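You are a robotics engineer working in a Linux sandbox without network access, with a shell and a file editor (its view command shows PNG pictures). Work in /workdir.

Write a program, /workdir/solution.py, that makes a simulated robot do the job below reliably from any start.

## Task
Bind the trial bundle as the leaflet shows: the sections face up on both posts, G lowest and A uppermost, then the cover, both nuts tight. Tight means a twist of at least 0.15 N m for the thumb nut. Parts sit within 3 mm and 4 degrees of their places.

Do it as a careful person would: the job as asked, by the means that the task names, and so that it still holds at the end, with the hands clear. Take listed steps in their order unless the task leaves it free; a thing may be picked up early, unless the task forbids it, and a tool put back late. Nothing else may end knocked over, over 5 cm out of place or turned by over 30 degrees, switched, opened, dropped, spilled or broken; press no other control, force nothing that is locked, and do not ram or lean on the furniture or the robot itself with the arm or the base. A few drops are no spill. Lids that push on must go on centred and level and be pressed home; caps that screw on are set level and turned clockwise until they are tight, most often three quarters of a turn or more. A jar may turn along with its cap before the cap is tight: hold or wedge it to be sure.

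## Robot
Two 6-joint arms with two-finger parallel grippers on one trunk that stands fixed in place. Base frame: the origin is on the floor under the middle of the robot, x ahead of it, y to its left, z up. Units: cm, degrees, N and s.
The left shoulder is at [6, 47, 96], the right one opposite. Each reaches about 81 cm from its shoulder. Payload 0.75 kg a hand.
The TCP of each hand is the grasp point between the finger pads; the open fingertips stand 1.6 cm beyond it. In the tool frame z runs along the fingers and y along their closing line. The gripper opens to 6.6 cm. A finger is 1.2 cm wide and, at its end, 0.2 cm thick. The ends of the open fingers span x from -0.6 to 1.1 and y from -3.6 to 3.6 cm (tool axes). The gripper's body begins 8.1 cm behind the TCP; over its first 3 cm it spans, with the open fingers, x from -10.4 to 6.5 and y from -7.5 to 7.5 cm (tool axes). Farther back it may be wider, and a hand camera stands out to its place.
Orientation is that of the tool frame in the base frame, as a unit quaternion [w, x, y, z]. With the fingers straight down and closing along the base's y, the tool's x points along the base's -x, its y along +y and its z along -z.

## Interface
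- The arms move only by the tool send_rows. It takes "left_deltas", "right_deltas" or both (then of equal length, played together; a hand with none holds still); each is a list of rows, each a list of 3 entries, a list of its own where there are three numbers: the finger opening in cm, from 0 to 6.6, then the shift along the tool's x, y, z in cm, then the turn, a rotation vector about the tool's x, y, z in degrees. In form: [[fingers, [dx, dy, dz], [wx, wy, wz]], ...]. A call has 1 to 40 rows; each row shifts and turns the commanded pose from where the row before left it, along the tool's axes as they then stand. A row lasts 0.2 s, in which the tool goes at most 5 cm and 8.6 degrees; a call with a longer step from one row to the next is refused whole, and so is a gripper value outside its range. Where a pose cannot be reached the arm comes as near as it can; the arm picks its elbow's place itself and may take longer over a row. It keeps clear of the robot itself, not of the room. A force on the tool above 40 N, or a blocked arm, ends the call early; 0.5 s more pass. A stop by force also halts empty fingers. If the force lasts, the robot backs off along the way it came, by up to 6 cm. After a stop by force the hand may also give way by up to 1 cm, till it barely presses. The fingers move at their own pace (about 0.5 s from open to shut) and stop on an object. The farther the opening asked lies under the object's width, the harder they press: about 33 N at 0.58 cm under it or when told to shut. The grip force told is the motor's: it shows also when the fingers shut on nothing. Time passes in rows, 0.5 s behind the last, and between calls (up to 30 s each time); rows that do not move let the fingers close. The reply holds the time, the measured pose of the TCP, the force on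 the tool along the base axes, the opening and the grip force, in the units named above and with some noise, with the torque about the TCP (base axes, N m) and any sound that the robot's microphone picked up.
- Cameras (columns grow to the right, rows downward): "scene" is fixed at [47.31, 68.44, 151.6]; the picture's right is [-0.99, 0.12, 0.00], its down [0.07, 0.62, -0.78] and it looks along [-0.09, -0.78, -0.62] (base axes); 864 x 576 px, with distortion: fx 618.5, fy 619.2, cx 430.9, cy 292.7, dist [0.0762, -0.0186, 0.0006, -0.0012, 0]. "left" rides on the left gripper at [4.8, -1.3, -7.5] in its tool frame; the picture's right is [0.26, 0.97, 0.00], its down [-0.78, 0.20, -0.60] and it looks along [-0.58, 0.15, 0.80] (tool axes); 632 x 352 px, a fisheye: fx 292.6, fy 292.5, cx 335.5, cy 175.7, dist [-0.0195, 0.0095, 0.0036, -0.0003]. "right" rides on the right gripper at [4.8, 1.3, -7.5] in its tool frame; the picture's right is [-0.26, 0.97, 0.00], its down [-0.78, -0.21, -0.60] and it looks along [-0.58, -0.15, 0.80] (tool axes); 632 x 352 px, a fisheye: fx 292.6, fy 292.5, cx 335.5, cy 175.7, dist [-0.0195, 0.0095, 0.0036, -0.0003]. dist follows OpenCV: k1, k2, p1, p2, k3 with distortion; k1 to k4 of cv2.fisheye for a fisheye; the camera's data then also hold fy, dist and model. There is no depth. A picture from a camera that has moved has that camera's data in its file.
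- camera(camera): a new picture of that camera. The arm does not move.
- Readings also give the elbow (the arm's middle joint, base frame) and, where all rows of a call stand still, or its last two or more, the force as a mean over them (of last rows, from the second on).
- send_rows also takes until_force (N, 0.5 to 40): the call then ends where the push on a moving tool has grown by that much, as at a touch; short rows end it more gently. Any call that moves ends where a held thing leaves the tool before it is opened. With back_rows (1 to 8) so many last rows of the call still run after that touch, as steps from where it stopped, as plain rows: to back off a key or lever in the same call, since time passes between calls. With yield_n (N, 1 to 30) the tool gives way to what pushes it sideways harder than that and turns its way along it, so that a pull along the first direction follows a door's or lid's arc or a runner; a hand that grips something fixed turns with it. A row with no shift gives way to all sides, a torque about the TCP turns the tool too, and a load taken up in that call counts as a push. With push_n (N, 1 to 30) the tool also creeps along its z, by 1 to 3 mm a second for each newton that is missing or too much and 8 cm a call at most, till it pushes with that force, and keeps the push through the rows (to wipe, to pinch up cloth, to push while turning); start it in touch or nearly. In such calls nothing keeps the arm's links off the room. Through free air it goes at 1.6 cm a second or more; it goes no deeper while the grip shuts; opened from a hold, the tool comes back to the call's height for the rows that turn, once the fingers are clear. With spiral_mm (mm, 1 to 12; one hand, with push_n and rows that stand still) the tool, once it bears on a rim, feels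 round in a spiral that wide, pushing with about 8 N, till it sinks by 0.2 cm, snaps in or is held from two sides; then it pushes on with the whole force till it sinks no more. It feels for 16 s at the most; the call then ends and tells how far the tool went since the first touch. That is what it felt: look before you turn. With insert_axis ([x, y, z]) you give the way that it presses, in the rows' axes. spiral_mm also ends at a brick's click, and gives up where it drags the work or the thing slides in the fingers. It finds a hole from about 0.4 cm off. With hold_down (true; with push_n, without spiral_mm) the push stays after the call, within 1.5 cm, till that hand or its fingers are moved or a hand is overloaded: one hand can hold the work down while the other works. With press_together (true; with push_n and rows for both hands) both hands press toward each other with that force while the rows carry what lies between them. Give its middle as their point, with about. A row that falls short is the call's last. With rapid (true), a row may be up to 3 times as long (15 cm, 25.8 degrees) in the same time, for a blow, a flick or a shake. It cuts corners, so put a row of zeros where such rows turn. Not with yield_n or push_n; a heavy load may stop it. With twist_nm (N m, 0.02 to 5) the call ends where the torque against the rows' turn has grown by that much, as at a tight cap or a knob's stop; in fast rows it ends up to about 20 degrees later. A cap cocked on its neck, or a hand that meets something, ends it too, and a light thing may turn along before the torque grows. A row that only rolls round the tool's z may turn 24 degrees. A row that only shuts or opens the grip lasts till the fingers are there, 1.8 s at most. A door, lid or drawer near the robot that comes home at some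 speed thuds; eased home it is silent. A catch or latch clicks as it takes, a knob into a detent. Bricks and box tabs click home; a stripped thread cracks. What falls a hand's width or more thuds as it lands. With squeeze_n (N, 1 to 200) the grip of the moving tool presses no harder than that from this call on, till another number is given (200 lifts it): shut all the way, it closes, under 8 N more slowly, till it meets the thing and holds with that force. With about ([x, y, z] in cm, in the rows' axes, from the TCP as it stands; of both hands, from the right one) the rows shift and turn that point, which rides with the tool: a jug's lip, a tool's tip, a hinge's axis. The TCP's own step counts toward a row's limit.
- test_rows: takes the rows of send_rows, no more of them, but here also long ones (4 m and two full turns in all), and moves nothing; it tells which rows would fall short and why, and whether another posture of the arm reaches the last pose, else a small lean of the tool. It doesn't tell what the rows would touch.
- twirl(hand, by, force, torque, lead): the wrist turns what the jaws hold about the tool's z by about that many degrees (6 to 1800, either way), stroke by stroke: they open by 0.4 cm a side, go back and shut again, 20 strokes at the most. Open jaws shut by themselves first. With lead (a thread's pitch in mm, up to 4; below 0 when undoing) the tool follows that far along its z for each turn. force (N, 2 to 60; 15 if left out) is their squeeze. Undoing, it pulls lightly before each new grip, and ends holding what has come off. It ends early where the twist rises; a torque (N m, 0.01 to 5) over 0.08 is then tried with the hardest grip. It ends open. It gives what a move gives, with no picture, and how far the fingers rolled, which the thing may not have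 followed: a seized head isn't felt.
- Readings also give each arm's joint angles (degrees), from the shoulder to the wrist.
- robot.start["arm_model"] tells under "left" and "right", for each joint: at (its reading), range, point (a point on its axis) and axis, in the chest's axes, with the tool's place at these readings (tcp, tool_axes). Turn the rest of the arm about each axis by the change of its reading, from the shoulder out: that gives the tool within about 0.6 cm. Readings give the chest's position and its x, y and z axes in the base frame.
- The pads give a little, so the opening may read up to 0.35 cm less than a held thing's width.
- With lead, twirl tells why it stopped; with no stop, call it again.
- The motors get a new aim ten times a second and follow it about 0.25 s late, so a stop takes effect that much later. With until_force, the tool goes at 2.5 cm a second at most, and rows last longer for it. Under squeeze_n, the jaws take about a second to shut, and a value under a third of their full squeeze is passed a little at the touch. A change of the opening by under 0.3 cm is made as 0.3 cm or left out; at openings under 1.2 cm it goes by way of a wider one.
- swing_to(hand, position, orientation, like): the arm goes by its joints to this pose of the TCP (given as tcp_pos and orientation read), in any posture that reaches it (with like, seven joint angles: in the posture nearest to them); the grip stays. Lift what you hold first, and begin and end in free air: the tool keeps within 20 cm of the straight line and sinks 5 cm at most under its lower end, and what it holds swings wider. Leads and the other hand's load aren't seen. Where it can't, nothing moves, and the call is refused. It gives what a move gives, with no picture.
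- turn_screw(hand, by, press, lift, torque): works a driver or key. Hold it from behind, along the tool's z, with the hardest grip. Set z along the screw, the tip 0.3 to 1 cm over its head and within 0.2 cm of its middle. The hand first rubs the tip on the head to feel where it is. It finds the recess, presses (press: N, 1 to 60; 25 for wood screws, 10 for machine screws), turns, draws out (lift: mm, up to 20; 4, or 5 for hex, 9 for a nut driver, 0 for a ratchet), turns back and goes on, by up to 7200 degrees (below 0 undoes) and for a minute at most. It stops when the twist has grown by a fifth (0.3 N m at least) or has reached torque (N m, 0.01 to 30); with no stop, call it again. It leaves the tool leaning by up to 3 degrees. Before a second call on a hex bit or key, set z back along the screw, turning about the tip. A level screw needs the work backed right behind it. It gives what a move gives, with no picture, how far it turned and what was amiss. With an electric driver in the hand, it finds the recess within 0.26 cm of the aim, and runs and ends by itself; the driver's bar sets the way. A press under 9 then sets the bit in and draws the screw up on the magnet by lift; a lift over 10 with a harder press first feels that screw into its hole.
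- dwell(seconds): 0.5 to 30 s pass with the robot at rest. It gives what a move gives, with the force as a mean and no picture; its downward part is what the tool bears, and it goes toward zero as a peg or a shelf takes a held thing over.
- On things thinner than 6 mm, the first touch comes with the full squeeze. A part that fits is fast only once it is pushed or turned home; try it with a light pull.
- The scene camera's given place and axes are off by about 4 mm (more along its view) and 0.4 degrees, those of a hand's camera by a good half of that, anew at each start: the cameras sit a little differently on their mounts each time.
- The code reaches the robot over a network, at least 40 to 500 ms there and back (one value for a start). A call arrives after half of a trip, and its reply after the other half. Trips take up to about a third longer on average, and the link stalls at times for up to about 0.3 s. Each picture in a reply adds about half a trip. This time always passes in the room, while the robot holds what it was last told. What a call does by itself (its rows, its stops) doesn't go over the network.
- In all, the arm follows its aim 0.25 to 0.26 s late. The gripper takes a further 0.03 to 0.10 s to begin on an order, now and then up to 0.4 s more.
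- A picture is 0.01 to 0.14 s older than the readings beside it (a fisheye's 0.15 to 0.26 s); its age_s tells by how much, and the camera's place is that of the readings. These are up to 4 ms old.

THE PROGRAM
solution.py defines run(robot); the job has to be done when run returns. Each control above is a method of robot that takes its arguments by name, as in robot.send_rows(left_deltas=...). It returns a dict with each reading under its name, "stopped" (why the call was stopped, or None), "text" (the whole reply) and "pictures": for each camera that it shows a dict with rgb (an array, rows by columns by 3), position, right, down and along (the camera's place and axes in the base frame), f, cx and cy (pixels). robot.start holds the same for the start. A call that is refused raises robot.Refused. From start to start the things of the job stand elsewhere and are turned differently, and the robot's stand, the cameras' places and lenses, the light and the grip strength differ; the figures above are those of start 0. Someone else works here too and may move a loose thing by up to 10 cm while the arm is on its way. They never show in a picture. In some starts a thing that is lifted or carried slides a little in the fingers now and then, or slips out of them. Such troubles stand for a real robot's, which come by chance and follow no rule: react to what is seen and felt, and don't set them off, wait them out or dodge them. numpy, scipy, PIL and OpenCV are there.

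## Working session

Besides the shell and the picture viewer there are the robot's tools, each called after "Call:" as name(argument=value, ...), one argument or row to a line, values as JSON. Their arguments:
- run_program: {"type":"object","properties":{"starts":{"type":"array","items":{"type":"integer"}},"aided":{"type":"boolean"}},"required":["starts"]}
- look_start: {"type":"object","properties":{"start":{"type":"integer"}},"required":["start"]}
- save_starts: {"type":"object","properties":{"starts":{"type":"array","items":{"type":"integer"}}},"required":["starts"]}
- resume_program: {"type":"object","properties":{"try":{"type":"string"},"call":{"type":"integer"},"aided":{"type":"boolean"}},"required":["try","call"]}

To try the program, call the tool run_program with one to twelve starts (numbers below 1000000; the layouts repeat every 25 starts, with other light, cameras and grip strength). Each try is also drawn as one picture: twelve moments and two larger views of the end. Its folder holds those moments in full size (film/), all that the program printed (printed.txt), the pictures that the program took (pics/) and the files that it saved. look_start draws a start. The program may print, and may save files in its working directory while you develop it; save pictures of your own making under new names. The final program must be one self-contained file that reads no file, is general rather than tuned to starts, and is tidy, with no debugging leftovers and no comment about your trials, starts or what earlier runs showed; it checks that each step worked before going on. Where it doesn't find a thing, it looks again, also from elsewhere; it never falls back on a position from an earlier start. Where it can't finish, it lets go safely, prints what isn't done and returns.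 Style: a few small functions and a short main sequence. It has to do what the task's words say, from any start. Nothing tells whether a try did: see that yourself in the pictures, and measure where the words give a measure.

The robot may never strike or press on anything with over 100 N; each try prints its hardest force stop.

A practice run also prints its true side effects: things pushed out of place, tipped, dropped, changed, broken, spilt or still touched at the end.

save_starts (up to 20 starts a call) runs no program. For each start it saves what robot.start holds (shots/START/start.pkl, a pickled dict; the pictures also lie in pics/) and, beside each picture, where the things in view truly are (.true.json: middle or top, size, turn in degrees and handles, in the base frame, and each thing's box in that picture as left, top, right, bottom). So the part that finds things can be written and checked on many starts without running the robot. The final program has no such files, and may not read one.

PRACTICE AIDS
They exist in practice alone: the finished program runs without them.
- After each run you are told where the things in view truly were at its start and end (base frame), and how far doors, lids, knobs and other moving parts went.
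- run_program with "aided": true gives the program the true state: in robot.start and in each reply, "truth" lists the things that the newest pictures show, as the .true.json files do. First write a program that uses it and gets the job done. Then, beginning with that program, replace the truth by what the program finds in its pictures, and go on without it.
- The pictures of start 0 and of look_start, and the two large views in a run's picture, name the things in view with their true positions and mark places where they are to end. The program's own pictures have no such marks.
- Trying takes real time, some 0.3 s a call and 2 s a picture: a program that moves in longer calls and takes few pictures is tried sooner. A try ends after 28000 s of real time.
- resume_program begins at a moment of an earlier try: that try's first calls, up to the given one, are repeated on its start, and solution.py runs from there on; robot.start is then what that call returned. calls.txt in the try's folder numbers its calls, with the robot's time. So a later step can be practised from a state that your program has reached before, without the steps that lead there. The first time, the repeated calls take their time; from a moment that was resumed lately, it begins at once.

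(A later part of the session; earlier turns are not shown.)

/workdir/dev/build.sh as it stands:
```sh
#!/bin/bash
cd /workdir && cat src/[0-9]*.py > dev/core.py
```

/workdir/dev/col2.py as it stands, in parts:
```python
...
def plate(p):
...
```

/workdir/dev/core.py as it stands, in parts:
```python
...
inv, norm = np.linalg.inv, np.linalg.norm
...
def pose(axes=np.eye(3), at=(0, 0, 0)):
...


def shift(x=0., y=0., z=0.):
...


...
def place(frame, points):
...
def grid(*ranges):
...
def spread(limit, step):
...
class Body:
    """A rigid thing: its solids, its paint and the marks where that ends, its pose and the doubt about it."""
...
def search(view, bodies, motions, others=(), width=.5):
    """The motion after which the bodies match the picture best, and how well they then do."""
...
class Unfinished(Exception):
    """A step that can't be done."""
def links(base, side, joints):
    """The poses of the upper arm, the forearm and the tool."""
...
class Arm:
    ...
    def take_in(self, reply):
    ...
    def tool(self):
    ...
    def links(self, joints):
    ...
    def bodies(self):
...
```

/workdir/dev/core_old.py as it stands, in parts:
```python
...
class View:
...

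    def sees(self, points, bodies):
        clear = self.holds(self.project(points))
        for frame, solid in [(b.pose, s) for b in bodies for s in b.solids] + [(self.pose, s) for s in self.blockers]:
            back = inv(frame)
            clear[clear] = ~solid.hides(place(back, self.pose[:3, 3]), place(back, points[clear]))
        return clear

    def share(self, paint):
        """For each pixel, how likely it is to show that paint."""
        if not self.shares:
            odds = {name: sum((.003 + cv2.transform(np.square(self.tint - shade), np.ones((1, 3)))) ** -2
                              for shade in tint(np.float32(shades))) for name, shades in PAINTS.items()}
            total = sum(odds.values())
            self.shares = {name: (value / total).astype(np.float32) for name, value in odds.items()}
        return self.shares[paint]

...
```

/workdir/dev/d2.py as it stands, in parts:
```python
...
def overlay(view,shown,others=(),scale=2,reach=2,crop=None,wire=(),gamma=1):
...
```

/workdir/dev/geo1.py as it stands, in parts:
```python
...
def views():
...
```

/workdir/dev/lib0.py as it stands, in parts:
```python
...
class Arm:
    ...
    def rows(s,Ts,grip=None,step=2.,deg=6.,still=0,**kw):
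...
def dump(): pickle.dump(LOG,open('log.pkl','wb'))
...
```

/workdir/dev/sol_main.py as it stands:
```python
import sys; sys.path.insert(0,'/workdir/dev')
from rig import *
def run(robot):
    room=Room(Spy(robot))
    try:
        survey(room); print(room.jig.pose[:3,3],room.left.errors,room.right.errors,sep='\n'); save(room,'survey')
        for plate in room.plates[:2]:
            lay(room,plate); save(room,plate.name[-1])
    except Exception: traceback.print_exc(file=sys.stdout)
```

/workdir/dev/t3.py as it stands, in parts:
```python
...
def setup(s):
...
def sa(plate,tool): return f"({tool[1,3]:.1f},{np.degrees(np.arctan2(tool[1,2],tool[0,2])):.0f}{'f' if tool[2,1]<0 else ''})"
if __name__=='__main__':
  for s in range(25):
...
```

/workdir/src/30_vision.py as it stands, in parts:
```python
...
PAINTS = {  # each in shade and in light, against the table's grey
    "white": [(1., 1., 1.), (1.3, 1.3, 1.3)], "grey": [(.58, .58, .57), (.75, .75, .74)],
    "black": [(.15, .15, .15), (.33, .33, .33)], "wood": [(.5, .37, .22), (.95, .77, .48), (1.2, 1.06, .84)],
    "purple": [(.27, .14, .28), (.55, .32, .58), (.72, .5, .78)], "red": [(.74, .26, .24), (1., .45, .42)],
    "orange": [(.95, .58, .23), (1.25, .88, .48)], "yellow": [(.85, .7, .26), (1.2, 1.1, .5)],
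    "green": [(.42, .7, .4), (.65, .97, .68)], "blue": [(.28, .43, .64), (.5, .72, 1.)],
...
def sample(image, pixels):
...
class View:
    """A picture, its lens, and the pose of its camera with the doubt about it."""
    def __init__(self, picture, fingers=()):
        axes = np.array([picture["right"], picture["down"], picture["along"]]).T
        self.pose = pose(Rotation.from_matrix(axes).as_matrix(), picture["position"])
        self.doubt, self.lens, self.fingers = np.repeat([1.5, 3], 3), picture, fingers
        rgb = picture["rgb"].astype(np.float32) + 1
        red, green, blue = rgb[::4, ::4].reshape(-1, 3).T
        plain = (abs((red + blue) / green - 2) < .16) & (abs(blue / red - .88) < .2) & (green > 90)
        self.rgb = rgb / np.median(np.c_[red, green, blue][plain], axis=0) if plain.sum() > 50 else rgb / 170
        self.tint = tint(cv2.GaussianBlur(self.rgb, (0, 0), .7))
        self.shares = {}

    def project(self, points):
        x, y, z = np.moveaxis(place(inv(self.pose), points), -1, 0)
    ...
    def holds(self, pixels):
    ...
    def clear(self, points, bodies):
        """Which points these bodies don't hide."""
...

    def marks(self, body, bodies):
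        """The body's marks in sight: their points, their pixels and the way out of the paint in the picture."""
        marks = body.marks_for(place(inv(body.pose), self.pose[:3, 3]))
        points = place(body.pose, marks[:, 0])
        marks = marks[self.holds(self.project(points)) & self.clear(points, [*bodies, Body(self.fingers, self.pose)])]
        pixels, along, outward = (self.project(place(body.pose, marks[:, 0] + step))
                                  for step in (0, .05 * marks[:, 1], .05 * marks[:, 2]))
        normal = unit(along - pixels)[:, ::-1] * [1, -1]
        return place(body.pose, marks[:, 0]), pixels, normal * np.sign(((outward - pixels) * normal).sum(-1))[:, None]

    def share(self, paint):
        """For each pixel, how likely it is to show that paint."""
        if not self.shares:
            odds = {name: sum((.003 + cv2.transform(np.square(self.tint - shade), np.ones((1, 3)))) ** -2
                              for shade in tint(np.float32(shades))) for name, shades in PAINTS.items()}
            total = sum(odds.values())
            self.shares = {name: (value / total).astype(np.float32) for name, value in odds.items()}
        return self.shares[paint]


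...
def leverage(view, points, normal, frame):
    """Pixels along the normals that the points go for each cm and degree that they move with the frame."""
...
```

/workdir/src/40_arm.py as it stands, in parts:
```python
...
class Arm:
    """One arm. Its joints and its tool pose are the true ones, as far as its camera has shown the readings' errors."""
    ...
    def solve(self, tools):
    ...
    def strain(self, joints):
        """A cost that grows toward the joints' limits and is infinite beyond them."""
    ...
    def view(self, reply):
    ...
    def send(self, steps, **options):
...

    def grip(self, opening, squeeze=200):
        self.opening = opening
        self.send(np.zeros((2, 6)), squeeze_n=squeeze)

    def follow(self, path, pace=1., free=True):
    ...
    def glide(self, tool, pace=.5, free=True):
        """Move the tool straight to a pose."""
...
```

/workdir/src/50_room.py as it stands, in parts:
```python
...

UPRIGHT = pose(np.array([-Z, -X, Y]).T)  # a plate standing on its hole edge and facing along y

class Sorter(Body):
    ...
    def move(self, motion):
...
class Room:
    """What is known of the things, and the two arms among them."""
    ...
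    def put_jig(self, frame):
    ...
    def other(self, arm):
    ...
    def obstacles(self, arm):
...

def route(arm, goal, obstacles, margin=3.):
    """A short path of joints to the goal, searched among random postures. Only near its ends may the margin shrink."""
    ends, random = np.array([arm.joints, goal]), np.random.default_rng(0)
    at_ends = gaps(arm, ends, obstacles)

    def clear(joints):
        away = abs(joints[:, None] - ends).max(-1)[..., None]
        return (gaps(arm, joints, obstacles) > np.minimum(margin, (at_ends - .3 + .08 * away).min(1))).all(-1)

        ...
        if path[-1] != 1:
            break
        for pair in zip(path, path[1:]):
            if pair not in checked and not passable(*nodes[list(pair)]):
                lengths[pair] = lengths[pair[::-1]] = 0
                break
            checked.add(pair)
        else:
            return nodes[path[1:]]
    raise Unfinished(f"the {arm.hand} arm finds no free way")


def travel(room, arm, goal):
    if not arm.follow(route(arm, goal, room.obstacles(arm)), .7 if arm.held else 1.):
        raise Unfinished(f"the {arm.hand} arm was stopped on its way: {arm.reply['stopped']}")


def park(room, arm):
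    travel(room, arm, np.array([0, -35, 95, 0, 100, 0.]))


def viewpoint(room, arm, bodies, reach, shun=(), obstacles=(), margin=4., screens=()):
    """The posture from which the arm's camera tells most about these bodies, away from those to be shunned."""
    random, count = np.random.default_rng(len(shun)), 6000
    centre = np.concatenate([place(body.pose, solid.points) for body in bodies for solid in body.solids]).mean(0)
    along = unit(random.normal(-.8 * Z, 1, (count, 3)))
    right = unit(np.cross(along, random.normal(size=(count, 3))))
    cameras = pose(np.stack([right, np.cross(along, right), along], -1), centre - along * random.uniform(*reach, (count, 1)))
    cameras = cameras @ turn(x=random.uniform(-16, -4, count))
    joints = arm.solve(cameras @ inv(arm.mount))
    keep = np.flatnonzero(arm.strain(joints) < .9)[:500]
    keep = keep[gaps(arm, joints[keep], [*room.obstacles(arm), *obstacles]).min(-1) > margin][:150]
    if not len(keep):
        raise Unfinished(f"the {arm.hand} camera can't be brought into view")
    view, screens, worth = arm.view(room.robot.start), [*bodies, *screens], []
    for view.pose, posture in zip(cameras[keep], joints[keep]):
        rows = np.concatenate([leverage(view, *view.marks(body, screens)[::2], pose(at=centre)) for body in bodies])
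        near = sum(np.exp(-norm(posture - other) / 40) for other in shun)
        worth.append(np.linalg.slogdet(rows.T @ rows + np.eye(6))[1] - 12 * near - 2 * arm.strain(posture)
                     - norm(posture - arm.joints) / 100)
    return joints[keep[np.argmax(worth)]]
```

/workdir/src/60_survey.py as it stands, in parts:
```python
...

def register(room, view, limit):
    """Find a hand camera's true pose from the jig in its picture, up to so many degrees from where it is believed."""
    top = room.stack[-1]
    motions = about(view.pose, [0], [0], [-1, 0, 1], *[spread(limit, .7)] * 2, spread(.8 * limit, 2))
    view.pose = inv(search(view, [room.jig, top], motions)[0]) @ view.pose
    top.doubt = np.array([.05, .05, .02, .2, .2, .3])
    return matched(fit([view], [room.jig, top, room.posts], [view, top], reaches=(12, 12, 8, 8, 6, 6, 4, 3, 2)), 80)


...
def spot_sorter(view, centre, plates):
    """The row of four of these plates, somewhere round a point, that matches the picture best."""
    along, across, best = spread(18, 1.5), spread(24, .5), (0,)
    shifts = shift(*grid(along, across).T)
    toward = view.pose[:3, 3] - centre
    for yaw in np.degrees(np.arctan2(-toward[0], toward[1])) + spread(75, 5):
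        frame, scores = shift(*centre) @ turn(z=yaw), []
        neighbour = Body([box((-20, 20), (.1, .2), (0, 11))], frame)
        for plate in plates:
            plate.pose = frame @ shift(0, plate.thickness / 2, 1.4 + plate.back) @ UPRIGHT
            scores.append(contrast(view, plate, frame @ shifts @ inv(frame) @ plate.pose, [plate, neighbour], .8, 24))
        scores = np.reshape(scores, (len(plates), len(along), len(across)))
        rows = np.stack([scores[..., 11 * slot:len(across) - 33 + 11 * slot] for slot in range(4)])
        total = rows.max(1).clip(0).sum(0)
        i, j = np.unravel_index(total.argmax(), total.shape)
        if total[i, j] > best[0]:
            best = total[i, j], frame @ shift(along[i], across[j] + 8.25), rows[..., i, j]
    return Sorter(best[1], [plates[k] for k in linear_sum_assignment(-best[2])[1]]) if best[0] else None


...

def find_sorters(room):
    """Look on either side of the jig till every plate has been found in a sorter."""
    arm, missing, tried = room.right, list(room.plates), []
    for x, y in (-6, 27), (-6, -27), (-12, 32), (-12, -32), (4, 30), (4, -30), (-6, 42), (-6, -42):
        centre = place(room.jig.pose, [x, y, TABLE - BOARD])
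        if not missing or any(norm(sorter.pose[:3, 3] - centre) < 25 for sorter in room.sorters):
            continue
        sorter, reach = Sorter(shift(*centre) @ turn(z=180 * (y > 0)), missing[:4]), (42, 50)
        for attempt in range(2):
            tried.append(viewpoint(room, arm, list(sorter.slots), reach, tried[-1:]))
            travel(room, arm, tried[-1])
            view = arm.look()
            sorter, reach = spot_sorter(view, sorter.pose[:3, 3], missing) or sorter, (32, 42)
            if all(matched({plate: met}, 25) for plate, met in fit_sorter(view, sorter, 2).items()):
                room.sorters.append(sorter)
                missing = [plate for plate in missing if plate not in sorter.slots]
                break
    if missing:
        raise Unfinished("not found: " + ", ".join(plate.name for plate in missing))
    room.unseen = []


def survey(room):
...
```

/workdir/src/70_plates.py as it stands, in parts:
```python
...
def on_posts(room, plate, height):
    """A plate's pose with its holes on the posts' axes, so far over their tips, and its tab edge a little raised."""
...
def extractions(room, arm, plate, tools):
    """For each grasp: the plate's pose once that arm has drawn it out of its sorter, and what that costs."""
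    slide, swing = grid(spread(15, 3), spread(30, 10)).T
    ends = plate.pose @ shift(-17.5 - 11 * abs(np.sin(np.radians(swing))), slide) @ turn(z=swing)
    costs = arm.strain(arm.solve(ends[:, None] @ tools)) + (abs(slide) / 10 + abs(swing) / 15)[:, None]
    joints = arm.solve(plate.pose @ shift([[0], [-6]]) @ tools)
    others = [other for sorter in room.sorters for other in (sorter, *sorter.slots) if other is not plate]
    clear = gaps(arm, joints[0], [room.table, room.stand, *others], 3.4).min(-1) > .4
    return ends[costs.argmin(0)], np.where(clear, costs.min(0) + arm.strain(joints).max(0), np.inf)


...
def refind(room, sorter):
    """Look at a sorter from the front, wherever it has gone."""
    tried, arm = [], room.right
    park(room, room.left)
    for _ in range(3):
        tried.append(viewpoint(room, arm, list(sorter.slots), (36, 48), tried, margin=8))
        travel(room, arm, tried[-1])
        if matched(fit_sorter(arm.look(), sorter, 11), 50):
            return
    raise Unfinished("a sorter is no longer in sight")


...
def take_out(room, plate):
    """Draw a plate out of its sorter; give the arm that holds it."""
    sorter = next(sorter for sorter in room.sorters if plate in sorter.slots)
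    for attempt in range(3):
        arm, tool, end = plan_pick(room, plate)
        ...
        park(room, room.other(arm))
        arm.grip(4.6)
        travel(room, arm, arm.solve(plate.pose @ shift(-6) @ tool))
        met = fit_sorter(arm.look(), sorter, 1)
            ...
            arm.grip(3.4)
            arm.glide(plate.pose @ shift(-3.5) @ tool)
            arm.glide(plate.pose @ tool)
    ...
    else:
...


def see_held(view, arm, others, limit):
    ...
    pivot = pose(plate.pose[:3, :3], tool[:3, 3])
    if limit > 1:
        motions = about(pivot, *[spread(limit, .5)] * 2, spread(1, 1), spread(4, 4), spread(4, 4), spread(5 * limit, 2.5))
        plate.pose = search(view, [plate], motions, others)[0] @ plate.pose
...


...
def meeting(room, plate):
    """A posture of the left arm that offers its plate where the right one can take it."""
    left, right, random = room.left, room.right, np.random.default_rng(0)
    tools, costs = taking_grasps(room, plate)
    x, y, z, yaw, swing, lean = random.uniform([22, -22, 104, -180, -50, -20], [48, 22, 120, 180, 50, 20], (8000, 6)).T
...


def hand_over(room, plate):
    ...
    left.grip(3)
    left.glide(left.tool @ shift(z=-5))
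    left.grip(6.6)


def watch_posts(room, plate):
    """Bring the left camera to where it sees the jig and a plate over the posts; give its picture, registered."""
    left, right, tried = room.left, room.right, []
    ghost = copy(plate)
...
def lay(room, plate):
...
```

```bash
cd /workdir && cp dev/sol_main.py solution.py
```

```text
(no output)
```

Call:
run_program(
  starts=[2],
)

```text
start 2: the program ran to its end; ended at 161 s after 73 calls; force stops 0; side effects: tb costs is still touched; picture: runs/011_start2/film.png
truly, at the start (base frame, cm): costs section middle [45.7, 8.5, 83.5], turned -164.0 degrees; exhibits section middle [41.9, -36.2, 83.5], turned -11.0 degrees; letters section middle [42.6, 19.1, 83.5], turned -164.0 degrees; reports section middle [39.7, -47.0, 83.5], turned -11.0 degrees; statements section middle [47.2, 3.2, 83.5], turned -164.0 degrees; orders section middle [40.8, -41.6, 83.5], turned -11.0 degrees; pleadings section middle [44.2, 13.8, 83.5], turned -164.0 degrees; front cover middle [38.6, -52.4, 83.1], turned -11.0 degrees; thumb nut middle [40.4, -6.1, 74.6], turned -70.0 degrees; thumb nut middle [40.5, -21.3, 74.6], turned -74.0 degrees; back board middle [53.5, -20.0, 82.7], turned -90.0 degrees; paper sorter middle [44.9, 11.2, 76.5], turned -74.0 degrees; paper sorter middle [40.3, -44.3, 76.5], turned -101.0 degrees
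truly, at the end (base frame, cm): costs section middle [33.9, -5.5, 98.7], turned 147.0 degrees; exhibits section middle [41.9, -36.2, 83.5], turned -11.0 degrees; letters section middle [42.6, 19.1, 83.5], turned -164.0 degrees; reports section middle [39.7, -47.0, 83.5], turned -11.0 degrees; statements section middle [47.2, 3.2, 83.5], turned -164.0 degrees; orders section middle [40.8, -41.6, 83.5], turned -11.0 degrees; pleadings section middle [44.2, 13.8, 83.5], turned -164.0 degrees; front cover middle [38.6, -52.4, 83.1], turned -11.0 degrees; thumb nut middle [40.4, -6.1, 74.6], turned -70.0 degrees; thumb nut middle [40.5, -21.3, 74.6], turned -74.0 degrees; paper sorter middle [44.9, 11.2, 76.5], turned -74.0 degrees; back board middle [53.5, -20.0, 82.7], turned -90.0 degrees
[ 59.38 -19.26  80.2 ]
[-2.41 -0.06 -0.41  6.96  2.07  0.58 -0.02  1.25 -0.04 -0.    0.01  0.06  0.19  0.02  0.04 -0.    0.03 -0.01]
[ 1.03  0.46 -0.3  -3.42  0.91 -1.21 -0.01  1.09 -0.07 -0.03 -0.02  0.03  0.1  -0.22  0.2  -0.06  0.   -0.02]
== survey at call 47 cpu 19
hover section G left [array([86., 86.]), array([88., 88.]), array([ 35., 104.]), array([ 0., 58.])] [-0.06  0.25 -0.12  0.33 -0.36  0.15]
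held section G [ 63. 242.] [-2.02 -2.25  1.08  3.86 -3.02  4.98]
held section G [ 54. 248.] [-0.8  -4.21  0.97 -4.65 -4.23 -6.75]
held section G [ 58. 258.] [ 3.19 -1.   -2.59 -3.06  4.06 -2.26]
Traceback (most recent call last):
  File "solution.py", line 8, in run
    lay(room,plate); save(room,plate.name[-1])
    ~~~^^^^^^^^^^^^
  File "/workdir/dev/core.py", line 1041, in lay
    hand_over(room, plate)
    ~~~~~~~~~^^^^^^^^^^^^^
  File "/workdir/dev/core.py", line 956, in hand_over
    raise Unfinished(f"{plate.name} is not in the left hand")
core.Unfinished: section G is not in the left hand
```

```bash
cd /workdir; ls runs/011_start2 runs/011_start2/pics | head -70; python3 dev/mont.py view/a.jpg 2 0.9 0 runs/011_start2/fit*see_held.jpg runs/011_start2/fit*fit_sorter.jpg
```

```text
runs/011_start2:
calls.txt
ck_survey.pkl
film
film.png
fit001_find_jig.jpg
fit002_register.jpg
fit003_register.jpg
fit004_register.jpg
fit005_register.jpg
fit006_register.jpg
fit007_register.jpg
fit008_fit_sorter.jpg
fit009_fit_sorter.jpg
fit010_fit_sorter.jpg
fit011_fit_sorter.jpg
fit012_fit_sorter.jpg
fit013_fit_sorter.jpg
fit014_fit_sorter.jpg
fit015_fit_sorter.jpg
fit016_see_held.jpg
fit017_see_held.jpg
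fit018_see_held.jpg
pics
printed.txt
solution.py

runs/011_start2/pics:
000_left.json
000_left.png
000_right.json
000_right.png
000_scene.json
000_scene.png
008_scene.json
008_scene.png
012_left.json
012_left.png
016_left.json
016_left.png
020_left.json
020_left.png
025_right.json
025_right.png
029_right.json
029_right.png
033_right.json
033_right.png
037_right.json
037_right.png
041_right.json
041_right.png
045_right.json
045_right.png
049_right.json
049_right.png
053_right.json
053_right.png
057_right.json
057_right.png
061_right.json
061_right.png
068_left.json
068_left.png
085_right.json
085_right.png
089_right.json
089_right.png
093_right.json
093_right.png
```

View /workdir/runs/011_start2/film.png

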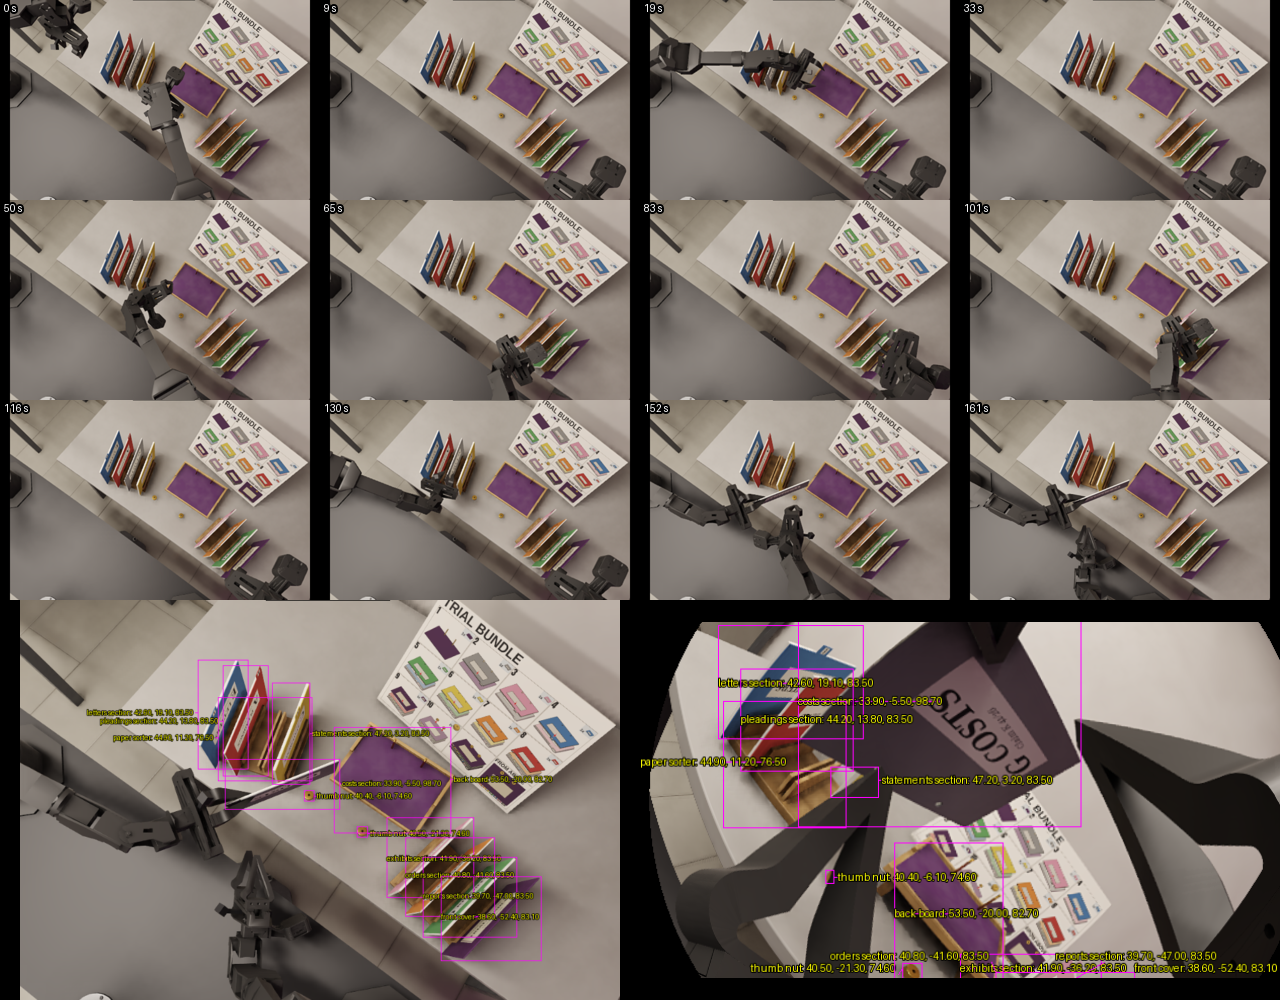

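View /workdir/view/a.jpg

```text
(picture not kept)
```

```bash
cd /workdir && sed -n '48,75p' runs/011_start2/calls.txt | cut -c1-260; cat runs/011_start2/pics/093_right.json
```

```text
48 116.3 s send_rows
49 117.5 s send_rows
50 123.5 s send_rows
51 124.5 s dwell
52 124.6 s camera
53 126.1 s send_rows
54 127.0 s send_rows
55 128.2 s send_rows
56 129.0 s send_rows
57 129.7 s send_rows
58 130.5 s send_rows
59 131.3 s send_rows
60 132.4 s send_rows
61 134.0 s send_rows
62 136.2 s send_rows
63 139.7 s send_rows
64 140.6 s send_rows
65 144.0 s send_rows
66 145.1 s dwell
67 145.2 s camera
68 151.7 s send_rows
69 152.8 s dwell
70 152.8 s camera
71 159.7 s send_rows
72 160.8 s dwell
73 160.9 s camera
{"position": [11.6, -10.99, 99.09], "right": [0.1223, -0.618, 0.7767], "down": [-0.1418, -0.7854, -0.6026], "along": [0.9824, -0.0364, -0.1836], "f": 292.6, "cx": 335.5, "cy": 175.7, "fy": 292.5, "dist": [-0.0195, 0.0095, 0.0036, -0.0003], "model": "fisheye", "age_s": 0.217}
```

```bash
cd /workdir && python3 - <<'EOF'
def sub(path,a,b,n=1):
    s=open(path).read(); assert a in s,(path,a); open(path,'w').write(s.replace(a,b))
sub('src/30_vision.py',"        self.shares = {}\n\n    def project","        self.paints, self.shares = dict(PAINTS), {}\n\n    def project")
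sub('src/30_vision.py',"for name, shades in PAINTS.items()}","for name, shades in self.paints.items()}")
sub('src/30_vision.py','''    def marks(self, body, bodies):''','''    def sees(self, points, bodies):
        return self.holds(self.project(points)) & self.clear(points, [*bodies, Body(self.fingers, self.pose)])

    def adapt(self, plate, bodies):
        """Add a plate's paint and its label's white, as the light falls on them here, to the known shades."""
        face = grid(np.arange(-13, 1), spread(9, 1.5), [.05])
        on_label = (abs(face[:, 0] + 8.2) < 2.5) & (abs(face[:, 1]) < 7)
        for paint, part in (plate.paint, ~on_label), ("white", on_label):
            points = place(plate.pose, face[part])
            points = points[self.sees(points, [plate, *bodies])]
            if len(points) > 12:
                shade = np.median(sample(self.rgb, self.project(points)), axis=0)
                self.paints[paint], self.shares = [*self.paints[paint], shade], {}

    def marks(self, body, bodies):''')
sub('src/30_vision.py','''        points = place(body.pose, marks[:, 0])
        marks = marks[self.holds(self.project(points)) & self.clear(points, [*bodies, Body(self.fingers, self.pose)])]
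''','''        marks = marks[self.sees(place(body.pose, marks[:, 0]), bodies)]
''')
sub('src/50_room.py','''        rows = np.concatenate([leverage(view, *view.marks(body, screens)[::2], pose(at=centre)) for body in bodies])
        near = sum(np.exp(-norm(posture - other) / 40) for other in shun)
        worth.append(np.linalg.slogdet(rows.T @ rows + np.eye(6))[1] - 12 * near - 2 * arm.strain(posture)
                     - norm(posture - arm.joints) / 100)
''','''        rows = [leverage(view, *view.marks(body, screens)[::2], body.pose) for body in bodies]
        told = np.mean([np.linalg.slogdet(part.T @ part + np.eye(6))[1] for part in rows])
        near = sum(np.exp(-norm(posture - other) / 40) for other in shun)
        worth.append(told - 12 * near - 2 * arm.strain(posture) - norm(posture - arm.joints) / 100)
''')
sub('src/60_survey.py','''    for plate in plates:
        plate.doubt = np.array([.2, .6, .2, 1.5, 1.5, .4])
''','''    for plate in plates:
        plate.doubt = np.array([.2, .6, .2, 1.5, 1.5, .4])
        view.adapt(plate, [sorter, *plates])
''')
sub('src/60_survey.py','''    arm, missing, tried = room.right, list(room.plates), []''','''    missing, tried = list(room.plates), []''')
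sub('src/60_survey.py','''        for attempt in range(2):
''','''        arm = facing(room, sorter)
        for attempt in range(2):
''')
sub('src/60_survey.py','''def find_sorters(room):''','''def facing(room, sorter):
    """The arm whose camera can be brought in front of a sorter, with the other one out of its way."""
    arm = room.left if sorter.pose[1, 1] > 0 else room.right
    park(room, room.other(arm))
    arm.grip(6.6)
    return arm


def find_sorters(room):''')
sub('src/70_plates.py','''    tried, arm = [], room.right
    park(room, room.left)
''','''    tried, arm = [], facing(room, sorter)
''')
sub('src/70_plates.py','''        arm.grip(4.6)
        travel(room, arm, arm.solve(plate.pose @ shift(-6) @ tool))''','''        arm.grip(6.6)
        travel(room, arm, arm.solve(plate.pose @ shift(-6, 0, 3) @ tool))''')
sub('src/70_plates.py','''plate.pose @ shift([[0], [-6]]) @ tools''','''plate.pose @ shift([[0], [-6]], 0, [[0], [3]]) @ tools''')
sub('src/70_plates.py','''            arm.glide(plate.pose @ shift(-3.5) @ tool)''','''            arm.glide(plate.pose @ shift(-5) @ tool)''')
sub('src/70_plates.py','''    if limit > 1:
''','''    view.adapt(plate, others)
    if limit > 1:
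''')
sub('src/50_room.py','''def park(room, arm):
    travel(room, arm, np.array([0, -35, 95, 0, 100, 0.]))''','''def park(room, arm):
    if abs(arm.joints - PARKED).max() > 10:
        travel(room, arm, PARKED)''')
sub('src/50_room.py','''UPRIGHT = pose''','''PARKED = np.array([0, -35, 95, 0, 100, 0.])
UPRIGHT = pose''')
sub('src/40_arm.py','''    def grip(self, opening, squeeze=200):
        self.opening = opening
        self.send(np.zeros((2, 6)), squeeze_n=squeeze)''','''    def grip(self, opening, squeeze=200):
        if opening != self.opening:
            self.opening = opening
            self.send(np.zeros((2, 6)), squeeze_n=squeeze)''')
EOF
cat > dev/rig.py <<'EOF'
"""dev harness: checkpoints, timing, view log"""
from d2 import *
import time, os, traceback, gzip, copy as _copy
ROOM=[None]
class Spy:
    """counts calls so that checkpoints can be resumed"""
    def __init__(s,robot): s._r=robot; s.n=0; s.start=robot.start; s.Refused=robot.Refused; s.truth=robot.start.get('truth')
    def __getattr__(s,k):
        f=getattr(s._r,k)
        def g(**kw):
            s.n+=1; r=f(**kw)
            if r.get('truth'): s.truth=r['truth']
            if r.get('stopped'): print('  STOP',s.n,k,r['stopped'])
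            with open('replies.txt','a') as o: o.write(f'#{s.n} {sys._getframe(1).f_code.co_name}<{sys._getframe(2).f_code.co_name}<{sys._getframe(3).f_code.co_name} {k} {({a:(len(b) if "deltas" in a else b) for a,b in kw.items()})}\n{r.get("text")}\n')
            return r
        return g
def bare(room,f):
    r=room.robot; keep=[(a,a.reply) for a in(room.left,room.right)]
    room.robot=room.left.robot=room.right.robot=None
    for a,rep in keep: a.reply={k:v for k,v in rep.items() if k!='pictures'}
    try: f(r)
    finally: room.robot=room.left.robot=room.right.robot=r
def save(room,tag):
    bare(room,lambda r:pickle.dump((room,r.n,r.start),open(f'ck_{tag}.pkl','wb')))
    print(f'== {tag} at call {room.robot.n} cpu {time.process_time():.0f}')
def begin(robot):
    ROOM[0]=Room(Spy(robot)); return ROOM[0]
def load(robot,path):
    room,n,start=pickle.load(open('/workdir/'+path,'rb')); r=Spy(robot); r.n=n; r.start=start; room.robot=room.left.robot=room.right.robot=r; ROOM[0]=room; return room
_look=core.Arm.look
def look(arm):
    v=_look(arm); room=ROOM[0]
    bare(room,lambda r:pickle.dump((room,arm.hand,v.lens,v.fingers,v.pose,v.read,r.truth),open(f'look{r.n:03d}.pkl','wb')))
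    return v
core.Arm.look=look
def relook(path):
    room,hand,lens,fingers,p,read,truth=pickle.load(open('/workdir/'+path,'rb')); v=View(lens,fingers); v.pose,v.read=p,read
    return room,getattr(room,hand),v,truth
_fit=core.fit
def logged(views,shown,free,others=(),reaches=(8,6,4,3,2,2)):
    met=_fit(views,shown,free,others,reaches)
    if ROOM[0]: cv2.imwrite(f'fit{ROOM[0].robot.n:03d}_{sys._getframe(1).f_code.co_name}.jpg',overlay(views[0],shown,others,scale=1.5 if views[0].fingers else 1),[cv2.IMWRITE_JPEG_QUALITY,88])
    return met
core.fit=logged
EOF
sed -i 's/room=Room(Spy(robot))/room=begin(robot)/' dev/sol_main.py; cp dev/sol_main.py solution.py; dev/build.sh
```

```text
(no output)
```

Call:
run_program(
  starts=[2,4],
  aided=true,
)

```text
start 2: the program ran to its end; ended at 113 s after 56 calls; force stops 0; side effects: tb costs is still touched; picture: runs/012_start2/film.png
truly, at the start (base frame, cm): costs section middle [45.7, 8.5, 83.5], turned -164.0 degrees; exhibits section middle [41.9, -36.2, 83.5], turned -11.0 degrees; letters section middle [42.6, 19.1, 83.5], turned -164.0 degrees; reports section middle [39.7, -47.0, 83.5], turned -11.0 degrees; statements section middle [47.2, 3.2, 83.5], turned -164.0 degrees; orders section middle [40.8, -41.6, 83.5], turned -11.0 degrees; pleadings section middle [44.2, 13.8, 83.5], turned -164.0 degrees; front cover middle [38.6, -52.4, 83.1], turned -11.0 degrees; thumb nut middle [40.4, -6.1, 74.6], turned -70.0 degrees; thumb nut middle [40.5, -21.3, 74.6], turned -74.0 degrees; back board middle [53.5, -20.0, 82.7], turned -90.0 degrees; paper sorter middle [44.9, 11.2, 76.5], turned -74.0 degrees; paper sorter middle [40.3, -44.3, 76.5], turned -101.0 degrees
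truly, at the end (base frame, cm): costs section middle [33.9, -6.1, 99.1], turned 147.0 degrees; exhibits section middle [41.9, -36.2, 83.5], turned -11.0 degrees; letters section middle [42.6, 19.1, 83.5], turned -164.0 degrees; reports section middle [39.7, -47.0, 83.5], turned -11.0 degrees; statements section middle [47.2, 3.2, 83.5], turned -164.0 degrees; orders section middle [40.8, -41.6, 83.5], turned -11.0 degrees; pleadings section middle [44.2, 13.8, 83.5], turned -164.0 degrees; front cover middle [38.6, -52.4, 83.1], turned -11.0 degrees; thumb nut middle [40.4, -6.1, 74.6], turned -70.0 degrees; thumb nut middle [40.5, -21.3, 74.6], turned -74.0 degrees; back board middle [53.5, -20.0, 82.7], turned -90.0 degrees; paper sorter middle [44.9, 11.2, 76.5], turned -74.0 degrees
[ 59.37 -19.26  80.2 ]
[-2.36 -0.09 -0.37  7.03  1.98  0.57  0.04  1.36 -0.04 -0.    0.01  0.05  0.19  0.02  0.06  0.02  0.06  0.01]
[ 1.01  0.46 -0.29 -3.4   0.9  -1.21 -0.01  1.09 -0.07 -0.03 -0.01  0.03  0.1  -0.21  0.21 -0.02  0.01 -0.02]
== survey at call 33 cpu 9
hover section G left [array([59., 60.]), array([85., 85.]), array([120., 121.]), array([ 0., 78.])] [-0.01  0.09 -0.22  0.58  0.39  0.13]
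held section G [229. 244.] [ 0.04  0.26  0.21  0.27  0.36 -0.46]
Traceback (most recent call last):
  File "solution.py", line 8, in run
    lay(room,plate); save(room,plate.name[-1])
    ~~~^^^^^^^^^^^^
  File "/workdir/dev/core.py", line 1068, in lay
    thread(room, plate)
    ~~~~~~^^^^^^^^^^^^^
  File "/workdir/dev/core.py", line 1028, in thread
    arm, first = room.right, watch_posts(room, plate)
                             ~~~~~~~~~~~^^^^^^^^^^^^^
  File "/workdir/dev/core.py", line 1010, in watch_posts
    tried.append(viewpoint(room, left, [ghost, room.posts], (20, 34), tried, [ghost, *hand], 6, hand))
                 ~~~~~~~~~^^^^^^^^^^^^^^^^^^^^^^^^^^^^^^^^^^^^^^^^^^^^^^^^^^^^^^^^^^^^^^^^^^^^^^^^^^^
  File "/workdir/dev/core.py", line 683, in viewpoint
    raise Unfinished(f"the {arm.hand} camera can't be brought into view")
core.Unfinished: the left camera can't be brought into view

start 4: the program ran to its end; ended at 92 s after 37 calls; force stops 0; side effects: none; picture: runs/012_start4/film.png
truly, at the start (base frame, cm): costs section middle [44.4, 4.7, 83.5], turned -145.0 degrees; exhibits section middle [52.2, -45.3, 83.5], turned -35.0 degrees; letters section middle [38.1, 13.7, 83.5], turned -145.0 degrees; reports section middle [45.9, -54.3, 83.5], turned -35.0 degrees; statements section middle [47.6, 0.2, 83.5], turned -145.0 degrees; orders section middle [49.1, -49.8, 83.5], turned -35.0 degrees; pleadings section middle [41.3, 9.2, 83.5], turned -145.0 degrees; front cover middle [42.7, -58.8, 83.1], turned -35.0 degrees; thumb nut middle [31.6, -11.5, 74.6], turned -71.0 degrees; thumb nut middle [29.5, -24.7, 74.6], turned 165.0 degrees; paper sorter middle [42.8, 7.0, 76.5], turned -55.0 degrees; paper sorter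 middle [47.5, -52.0, 76.5], turned -125.0 degrees; back board middle [43.5, -20.0, 82.7], turned -90.0 degrees
truly, at the end (base frame, cm): costs section middle [44.4, 4.7, 83.5], turned -145.0 degrees; exhibits section middle [52.2, -45.3, 83.5], turned -35.0 degrees; letters section middle [38.1, 13.7, 83.5], turned -145.0 degrees; reports section middle [45.9, -54.3, 83.5], turned -35.0 degrees; statements section middle [47.6, 0.2, 83.5], turned -145.0 degrees; orders section middle [49.1, -49.8, 83.5], turned -35.0 degrees; pleadings section middle [41.3, 9.2, 83.5], turned -145.0 degrees; front cover middle [42.7, -58.8, 83.1], turned -35.0 degrees; thumb nut middle [31.6, -11.5, 74.6], turned -71.0 degrees; thumb nut middle [29.5, -24.7, 74.6], turned 165.0 degrees; back board middle [43.5, -20.0, 82.7], turned -90.0 degrees
Traceback (most recent call last):
  File "solution.py", line 6, in run
    survey(room); print(room.jig.pose[:3,3],room.left.errors,room.right.errors,sep='\n'); save(room,'survey')
    ~~~~~~^^^^^^
  File "/workdir/dev/core.py", line 811, in survey
    find_sorters(room)
    ~~~~~~~~~~~~^^^^^^
  File "/workdir/dev/core.py", line 786, in find_sorters
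    tried.append(viewpoint(room, arm, list(sorter.slots), reach, tried[-1:]))
                 ~~~~~~~~~^^^^^^^^^^^^^^^^^^^^^^^^^^^^^^^^^^^^^^^^^^^^^^^^^^
  File "/workdir/dev/core.py", line 683, in viewpoint
    raise Unfinished(f"the {arm.hand} camera can't be brought into view")
core.Unfinished: the left camera can't be brought into view
```

```bash
cd /workdir; python3 - <<'EOF'
def sub(path,a,b,n=1):
    s=open(path).read(); assert a in s,(path,a); open(path,'w').write(s.replace(a,b))
sub('src/50_room.py','np.random.default_rng(len(shun)), 6000','np.random.default_rng(len(shun)), 30000')
sub('src/50_room.py','''    keep = np.flatnonzero(arm.strain(joints) < .9)[:500]
''','''    keep = np.flatnonzero(arm.strain(joints) < .9)[:1200]
''')
sub('src/60_survey.py','missing[:4]), (42, 50)','missing[:4]), (40, 58)')
sub('src/60_survey.py','missing) or sorter, (32, 42)','missing) or sorter, (32, 52)')
sub('src/70_plates.py','(36, 48), tried, margin=8','(36, 56), tried, margin=8')
sub('src/60_survey.py','def register(room, view, limit):','def register(room, view, limit, others=()):')
sub('src/60_survey.py','search(view, [room.jig, top], motions)','search(view, [room.jig, top], motions, others)')
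sub('src/60_survey.py','[view, top], reaches=(12','[view, top], others, (12')
sub('src/70_plates.py','''    left.grip(6.6)
    for _ in range(3):
        tried.append(viewpoint(room, left, [ghost, room.posts], (20, 34), tried, [ghost, *hand], 6, hand))
        travel(room, left, tried[-1])
        view = left.look()
        if register(room, view, 3):''','''    waiting = [*right.bodies(), plate]
    left.grip(6.6)
    for _ in range(3):
        tried.append(viewpoint(room, left, [ghost, room.posts, room.jig], (20, 40), tried, [ghost, *hand], 5, hand + waiting))
        travel(room, left, tried[-1])
        view = left.look()
        if register(room, view, 3, waiting):''')
sub('src/70_plates.py','''    arm, first = room.right, watch_posts(room, plate)
''','''    arm = room.right
    travel(room, arm, arm.solve(shift(-4, -6) @ on_posts(room, plate, 16) @ inv(arm.in_hand)))
    first = watch_posts(room, plate)
''')
sub('src/70_plates.py','''    left.glide(left.tool @ shift(z=-5))
    left.grip(6.6)
''','''    left.glide(left.tool @ shift(z=-5))
    left.grip(6.6)
    park(room, left)
''')
EOF
dev/build.sh
cat > dev/dry.py <<'EOF'
"""kinematic dry run with ideal perception: finds planning failures"""
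import os; os.environ['OMP_NUM_THREADS']=os.environ['OPENBLAS_NUM_THREADS']='1'
from t3 import *
import traceback
LOG=[]
def follow(arm,path,pace=1.,free=True):
    path=np.atleast_2d(path); st=arm.strain(path)
    if not np.isfinite(st).all(): LOG.append(f'LIMIT {arm.hand} {sys._getframe(1).f_code.co_name}<{sys._getframe(2).f_code.co_name}:{sys._getframe(2).f_lineno} {path[np.argmax(st)].round()}')
    full=np.vstack([arm.joints,path]); STAT[0]+=abs(np.diff(full,axis=0)).max(1).sum()
    if sys._getframe(1).f_code.co_name=='glide' and abs(np.diff(full,axis=0)).max()>12: LOG.append(f'JUMP {arm.hand} {sys._getframe(2).f_code.co_name}:{sys._getframe(2).f_lineno}')
    arm.told=arm.links(path[-1])[2]
    if arm.held: arm.held.pose=arm.tool@arm.in_hand
    return True
STAT=[0]
def grip(arm,o,squeeze=200): arm.opening=o; arm.width=o or .3
def clasp(arm,plate): arm.width=plate.thickness; arm.opening=0; arm.held,arm.in_hand=plate,inv(arm.tool)@plate.pose; return True
def look(arm):
    v=arm.view(arm.robot.start); v.pose=arm.tool@arm.mount; v.read=arm.joints; v.scatter=np.eye(6); return v
core.Arm.follow=follow; core.Arm.grip=grip; core.Arm.look=look; core.Arm.resume=lambda a:None; core.Arm.calibrate=lambda a,v:a.sightings.append(0)
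core.clasp=clasp; core.register=lambda *a:True; core.see_held=lambda *a:True
core.fit=lambda views,shown,*a,**k:{b:np.array([99.,99]) for b in shown}
core.fit_sorter=lambda v,s,l:{p:np.array([99.,99]) for p in s.slots}
core.print=lambda *a,**k:None
def dry(s,what):
    room=setup(s); true=room.sorters; frames={x:x.pose for x in true}; jig=room.jig.pose; room.sorters=[]; room.unseen=Room(room.robot).unseen; nuts,room.nuts=room.nuts,[]
    for a in(room.left,room.right): a.take_in(room.robot.start)
    def fj(r): r.put_jig(jig); return True
    core.find_jig=fj
    def spot(v,c,pl):
        x=min(true,key=lambda x:norm(x.pose[:3,3]-c)); x.move(np.eye(4)); return x
    core.spot_sorter=spot
    LOG.clear(); STAT[0]=0; t=time.time(); at='survey'
    try:
        core.survey(room)
        for p in room.plates: at=p.name; core.lay(room,p)
    except Unfinished as e: LOG.append(f'!! {at}: {e} '+'<'.join(f.name for f in traceback.extract_tb(e.__traceback__)[::-1][:4]))
    print(s,f'{time.time()-t:.0f}s travel {STAT[0]:.0f}',*LOG,sep=' | ',flush=True)
if __name__=='__main__':
    for s in eval(sys.argv[1]): dry(s,0)
EOF
cd dev; (timeout 550 python3 dry.py 'range(0,25,2)' > /tmp/d0 2>&1 & timeout 550 python3 dry.py 'range(1,25,2)' > /tmp/d1 2>&1; wait); cat /tmp/d0 /tmp/d1 | cut -c1-400
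```

```text
0 | 23s travel 7663
2 | 15s travel 4330 | !! section C: the left arm finds no free way route<travel<park<hand_over
4 | 18s travel 5805 | !! section A: the left arm finds no free way route<travel<park<hand_over
6 | 16s travel 6200 | LIMIT right glide<take_out:913 [57. 62. 11. -4. 98. 25.] | LIMIT right glide<take_out:925 [57. 62. 11. -4. 97. 26.]
8 | 21s travel 6896
10 | 20s travel 6416 | !! section A: the left arm finds no free way route<travel<park<hand_over
12 | 22s travel 7722
14 | 22s travel 7390
16 | 19s travel 5705 | !! section A: the left arm finds no free way route<travel<park<hand_over
18 | 27s travel 8210
20 | 29s travel 7977
22 | 17s travel 6049 | !! section A: the left arm finds no free way route<travel<park<hand_over
24 | 17s travel 6465 | !! section A: the left arm finds no free way route<travel<park<hand_over
1 | 19s travel 6334 | LIMIT right glide<take_out:913 [56. 62. 11. -5. 98. 28.] | LIMIT right glide<take_out:925 [57. 61. 15. -5. 95. 29.]
3 | 23s travel 7140
5 | 17s travel 6328
7 | 20s travel 5817 | !! section A: the left arm finds no free way route<travel<park<hand_over
9 | 17s travel 5490 | !! section A: the left arm finds no free way route<travel<park<hand_over
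11 | 17s travel 5838 | !! section A: the left arm finds no free way route<travel<park<hand_over
13 | 13s travel 4980 | !! section C: the left arm finds no free way route<travel<park<hand_over
15 | 20s travel 7232
17 | 23s travel 6274 | !! section A: the left arm finds no free way route<travel<park<hand_over
19 | 19s travel 5901 | !! section A: the left arm finds no free way route<travel<park<hand_over
21 | 26s travel 6329 | !! section A: the left arm finds no free way route<travel<park<hand_over
23 | 25s travel 7007
```

```bash
cd /workdir && python3 - <<'EOF'
def sub(path,a,b,n=1):
    s=open(path).read(); assert a in s,(path,a); open(path,'w').write(s.replace(a,b))
sub('src/70_plates.py','''plate.pose @ shift([[0], [-6]], 0, [[0], [3]]) @ tools''','''plate.pose @ shift([[0], [-5.5], [-6]], 0, [[0], [0], [3]]) @ tools''')
sub('src/70_plates.py','left.tool @ shift(z=-5)','left.tool @ shift(z=-7)')
sub('src/50_room.py','def route(arm, goal, obstacles, margin=3.):','def route(arm, goal, obstacles, margin):')
sub('src/50_room.py','(at_ends - .3 + .08 * away)','(at_ends - .3 + margin / 40 * away)')
sub('src/50_room.py','''            return nodes[path[1:]]
    raise Unfinished(f"the {arm.hand} arm finds no free way")
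''','''            return nodes[path[1:]]
    if margin > 1:
        return route(arm, goal, obstacles, margin / 2)
    raise Unfinished(f"the {arm.hand} arm finds no free way")
''')
sub('src/50_room.py','route(arm, goal, room.obstacles(arm))','route(arm, goal, room.obstacles(arm), 3)')
sub('src/50_room.py','np.random.default_rng(0)\n    at_ends','np.random.default_rng(int(9 * margin))\n    at_ends')
EOF
dev/build.sh; cd dev; sed -i 's/^def dry(s,what):/_route=core.route\ndef route(arm,goal,obs,margin):\n    if margin<3: LOG.append(f"margin {margin} "+"<".join(f.name for f in traceback.extract_stack()[::-1][2:6]))\n    return _route(arm,goal,obs,margin)\ncore.route=route\ndef dry(s,what):/' dry.py; (timeout 550 python3 dry.py '[2,4,6,13,16]' > /tmp/d0 2>&1 & timeout 550 python3 dry.py '[1,7,9,21,22]' > /tmp/d1 2>&1; wait); cat /tmp/d0 /tmp/d1 | cut -c1-400
```

```text
2 | 21s travel 6892
4 | 19s travel 6856
6 | 15s travel 6169
13 | 21s travel 7700
16 | 22s travel 6678
1 | 18s travel 6286
7 | 20s travel 6765
9 | 19s travel 6390
21 | 24s travel 7238
22 | 23s travel 6881
```

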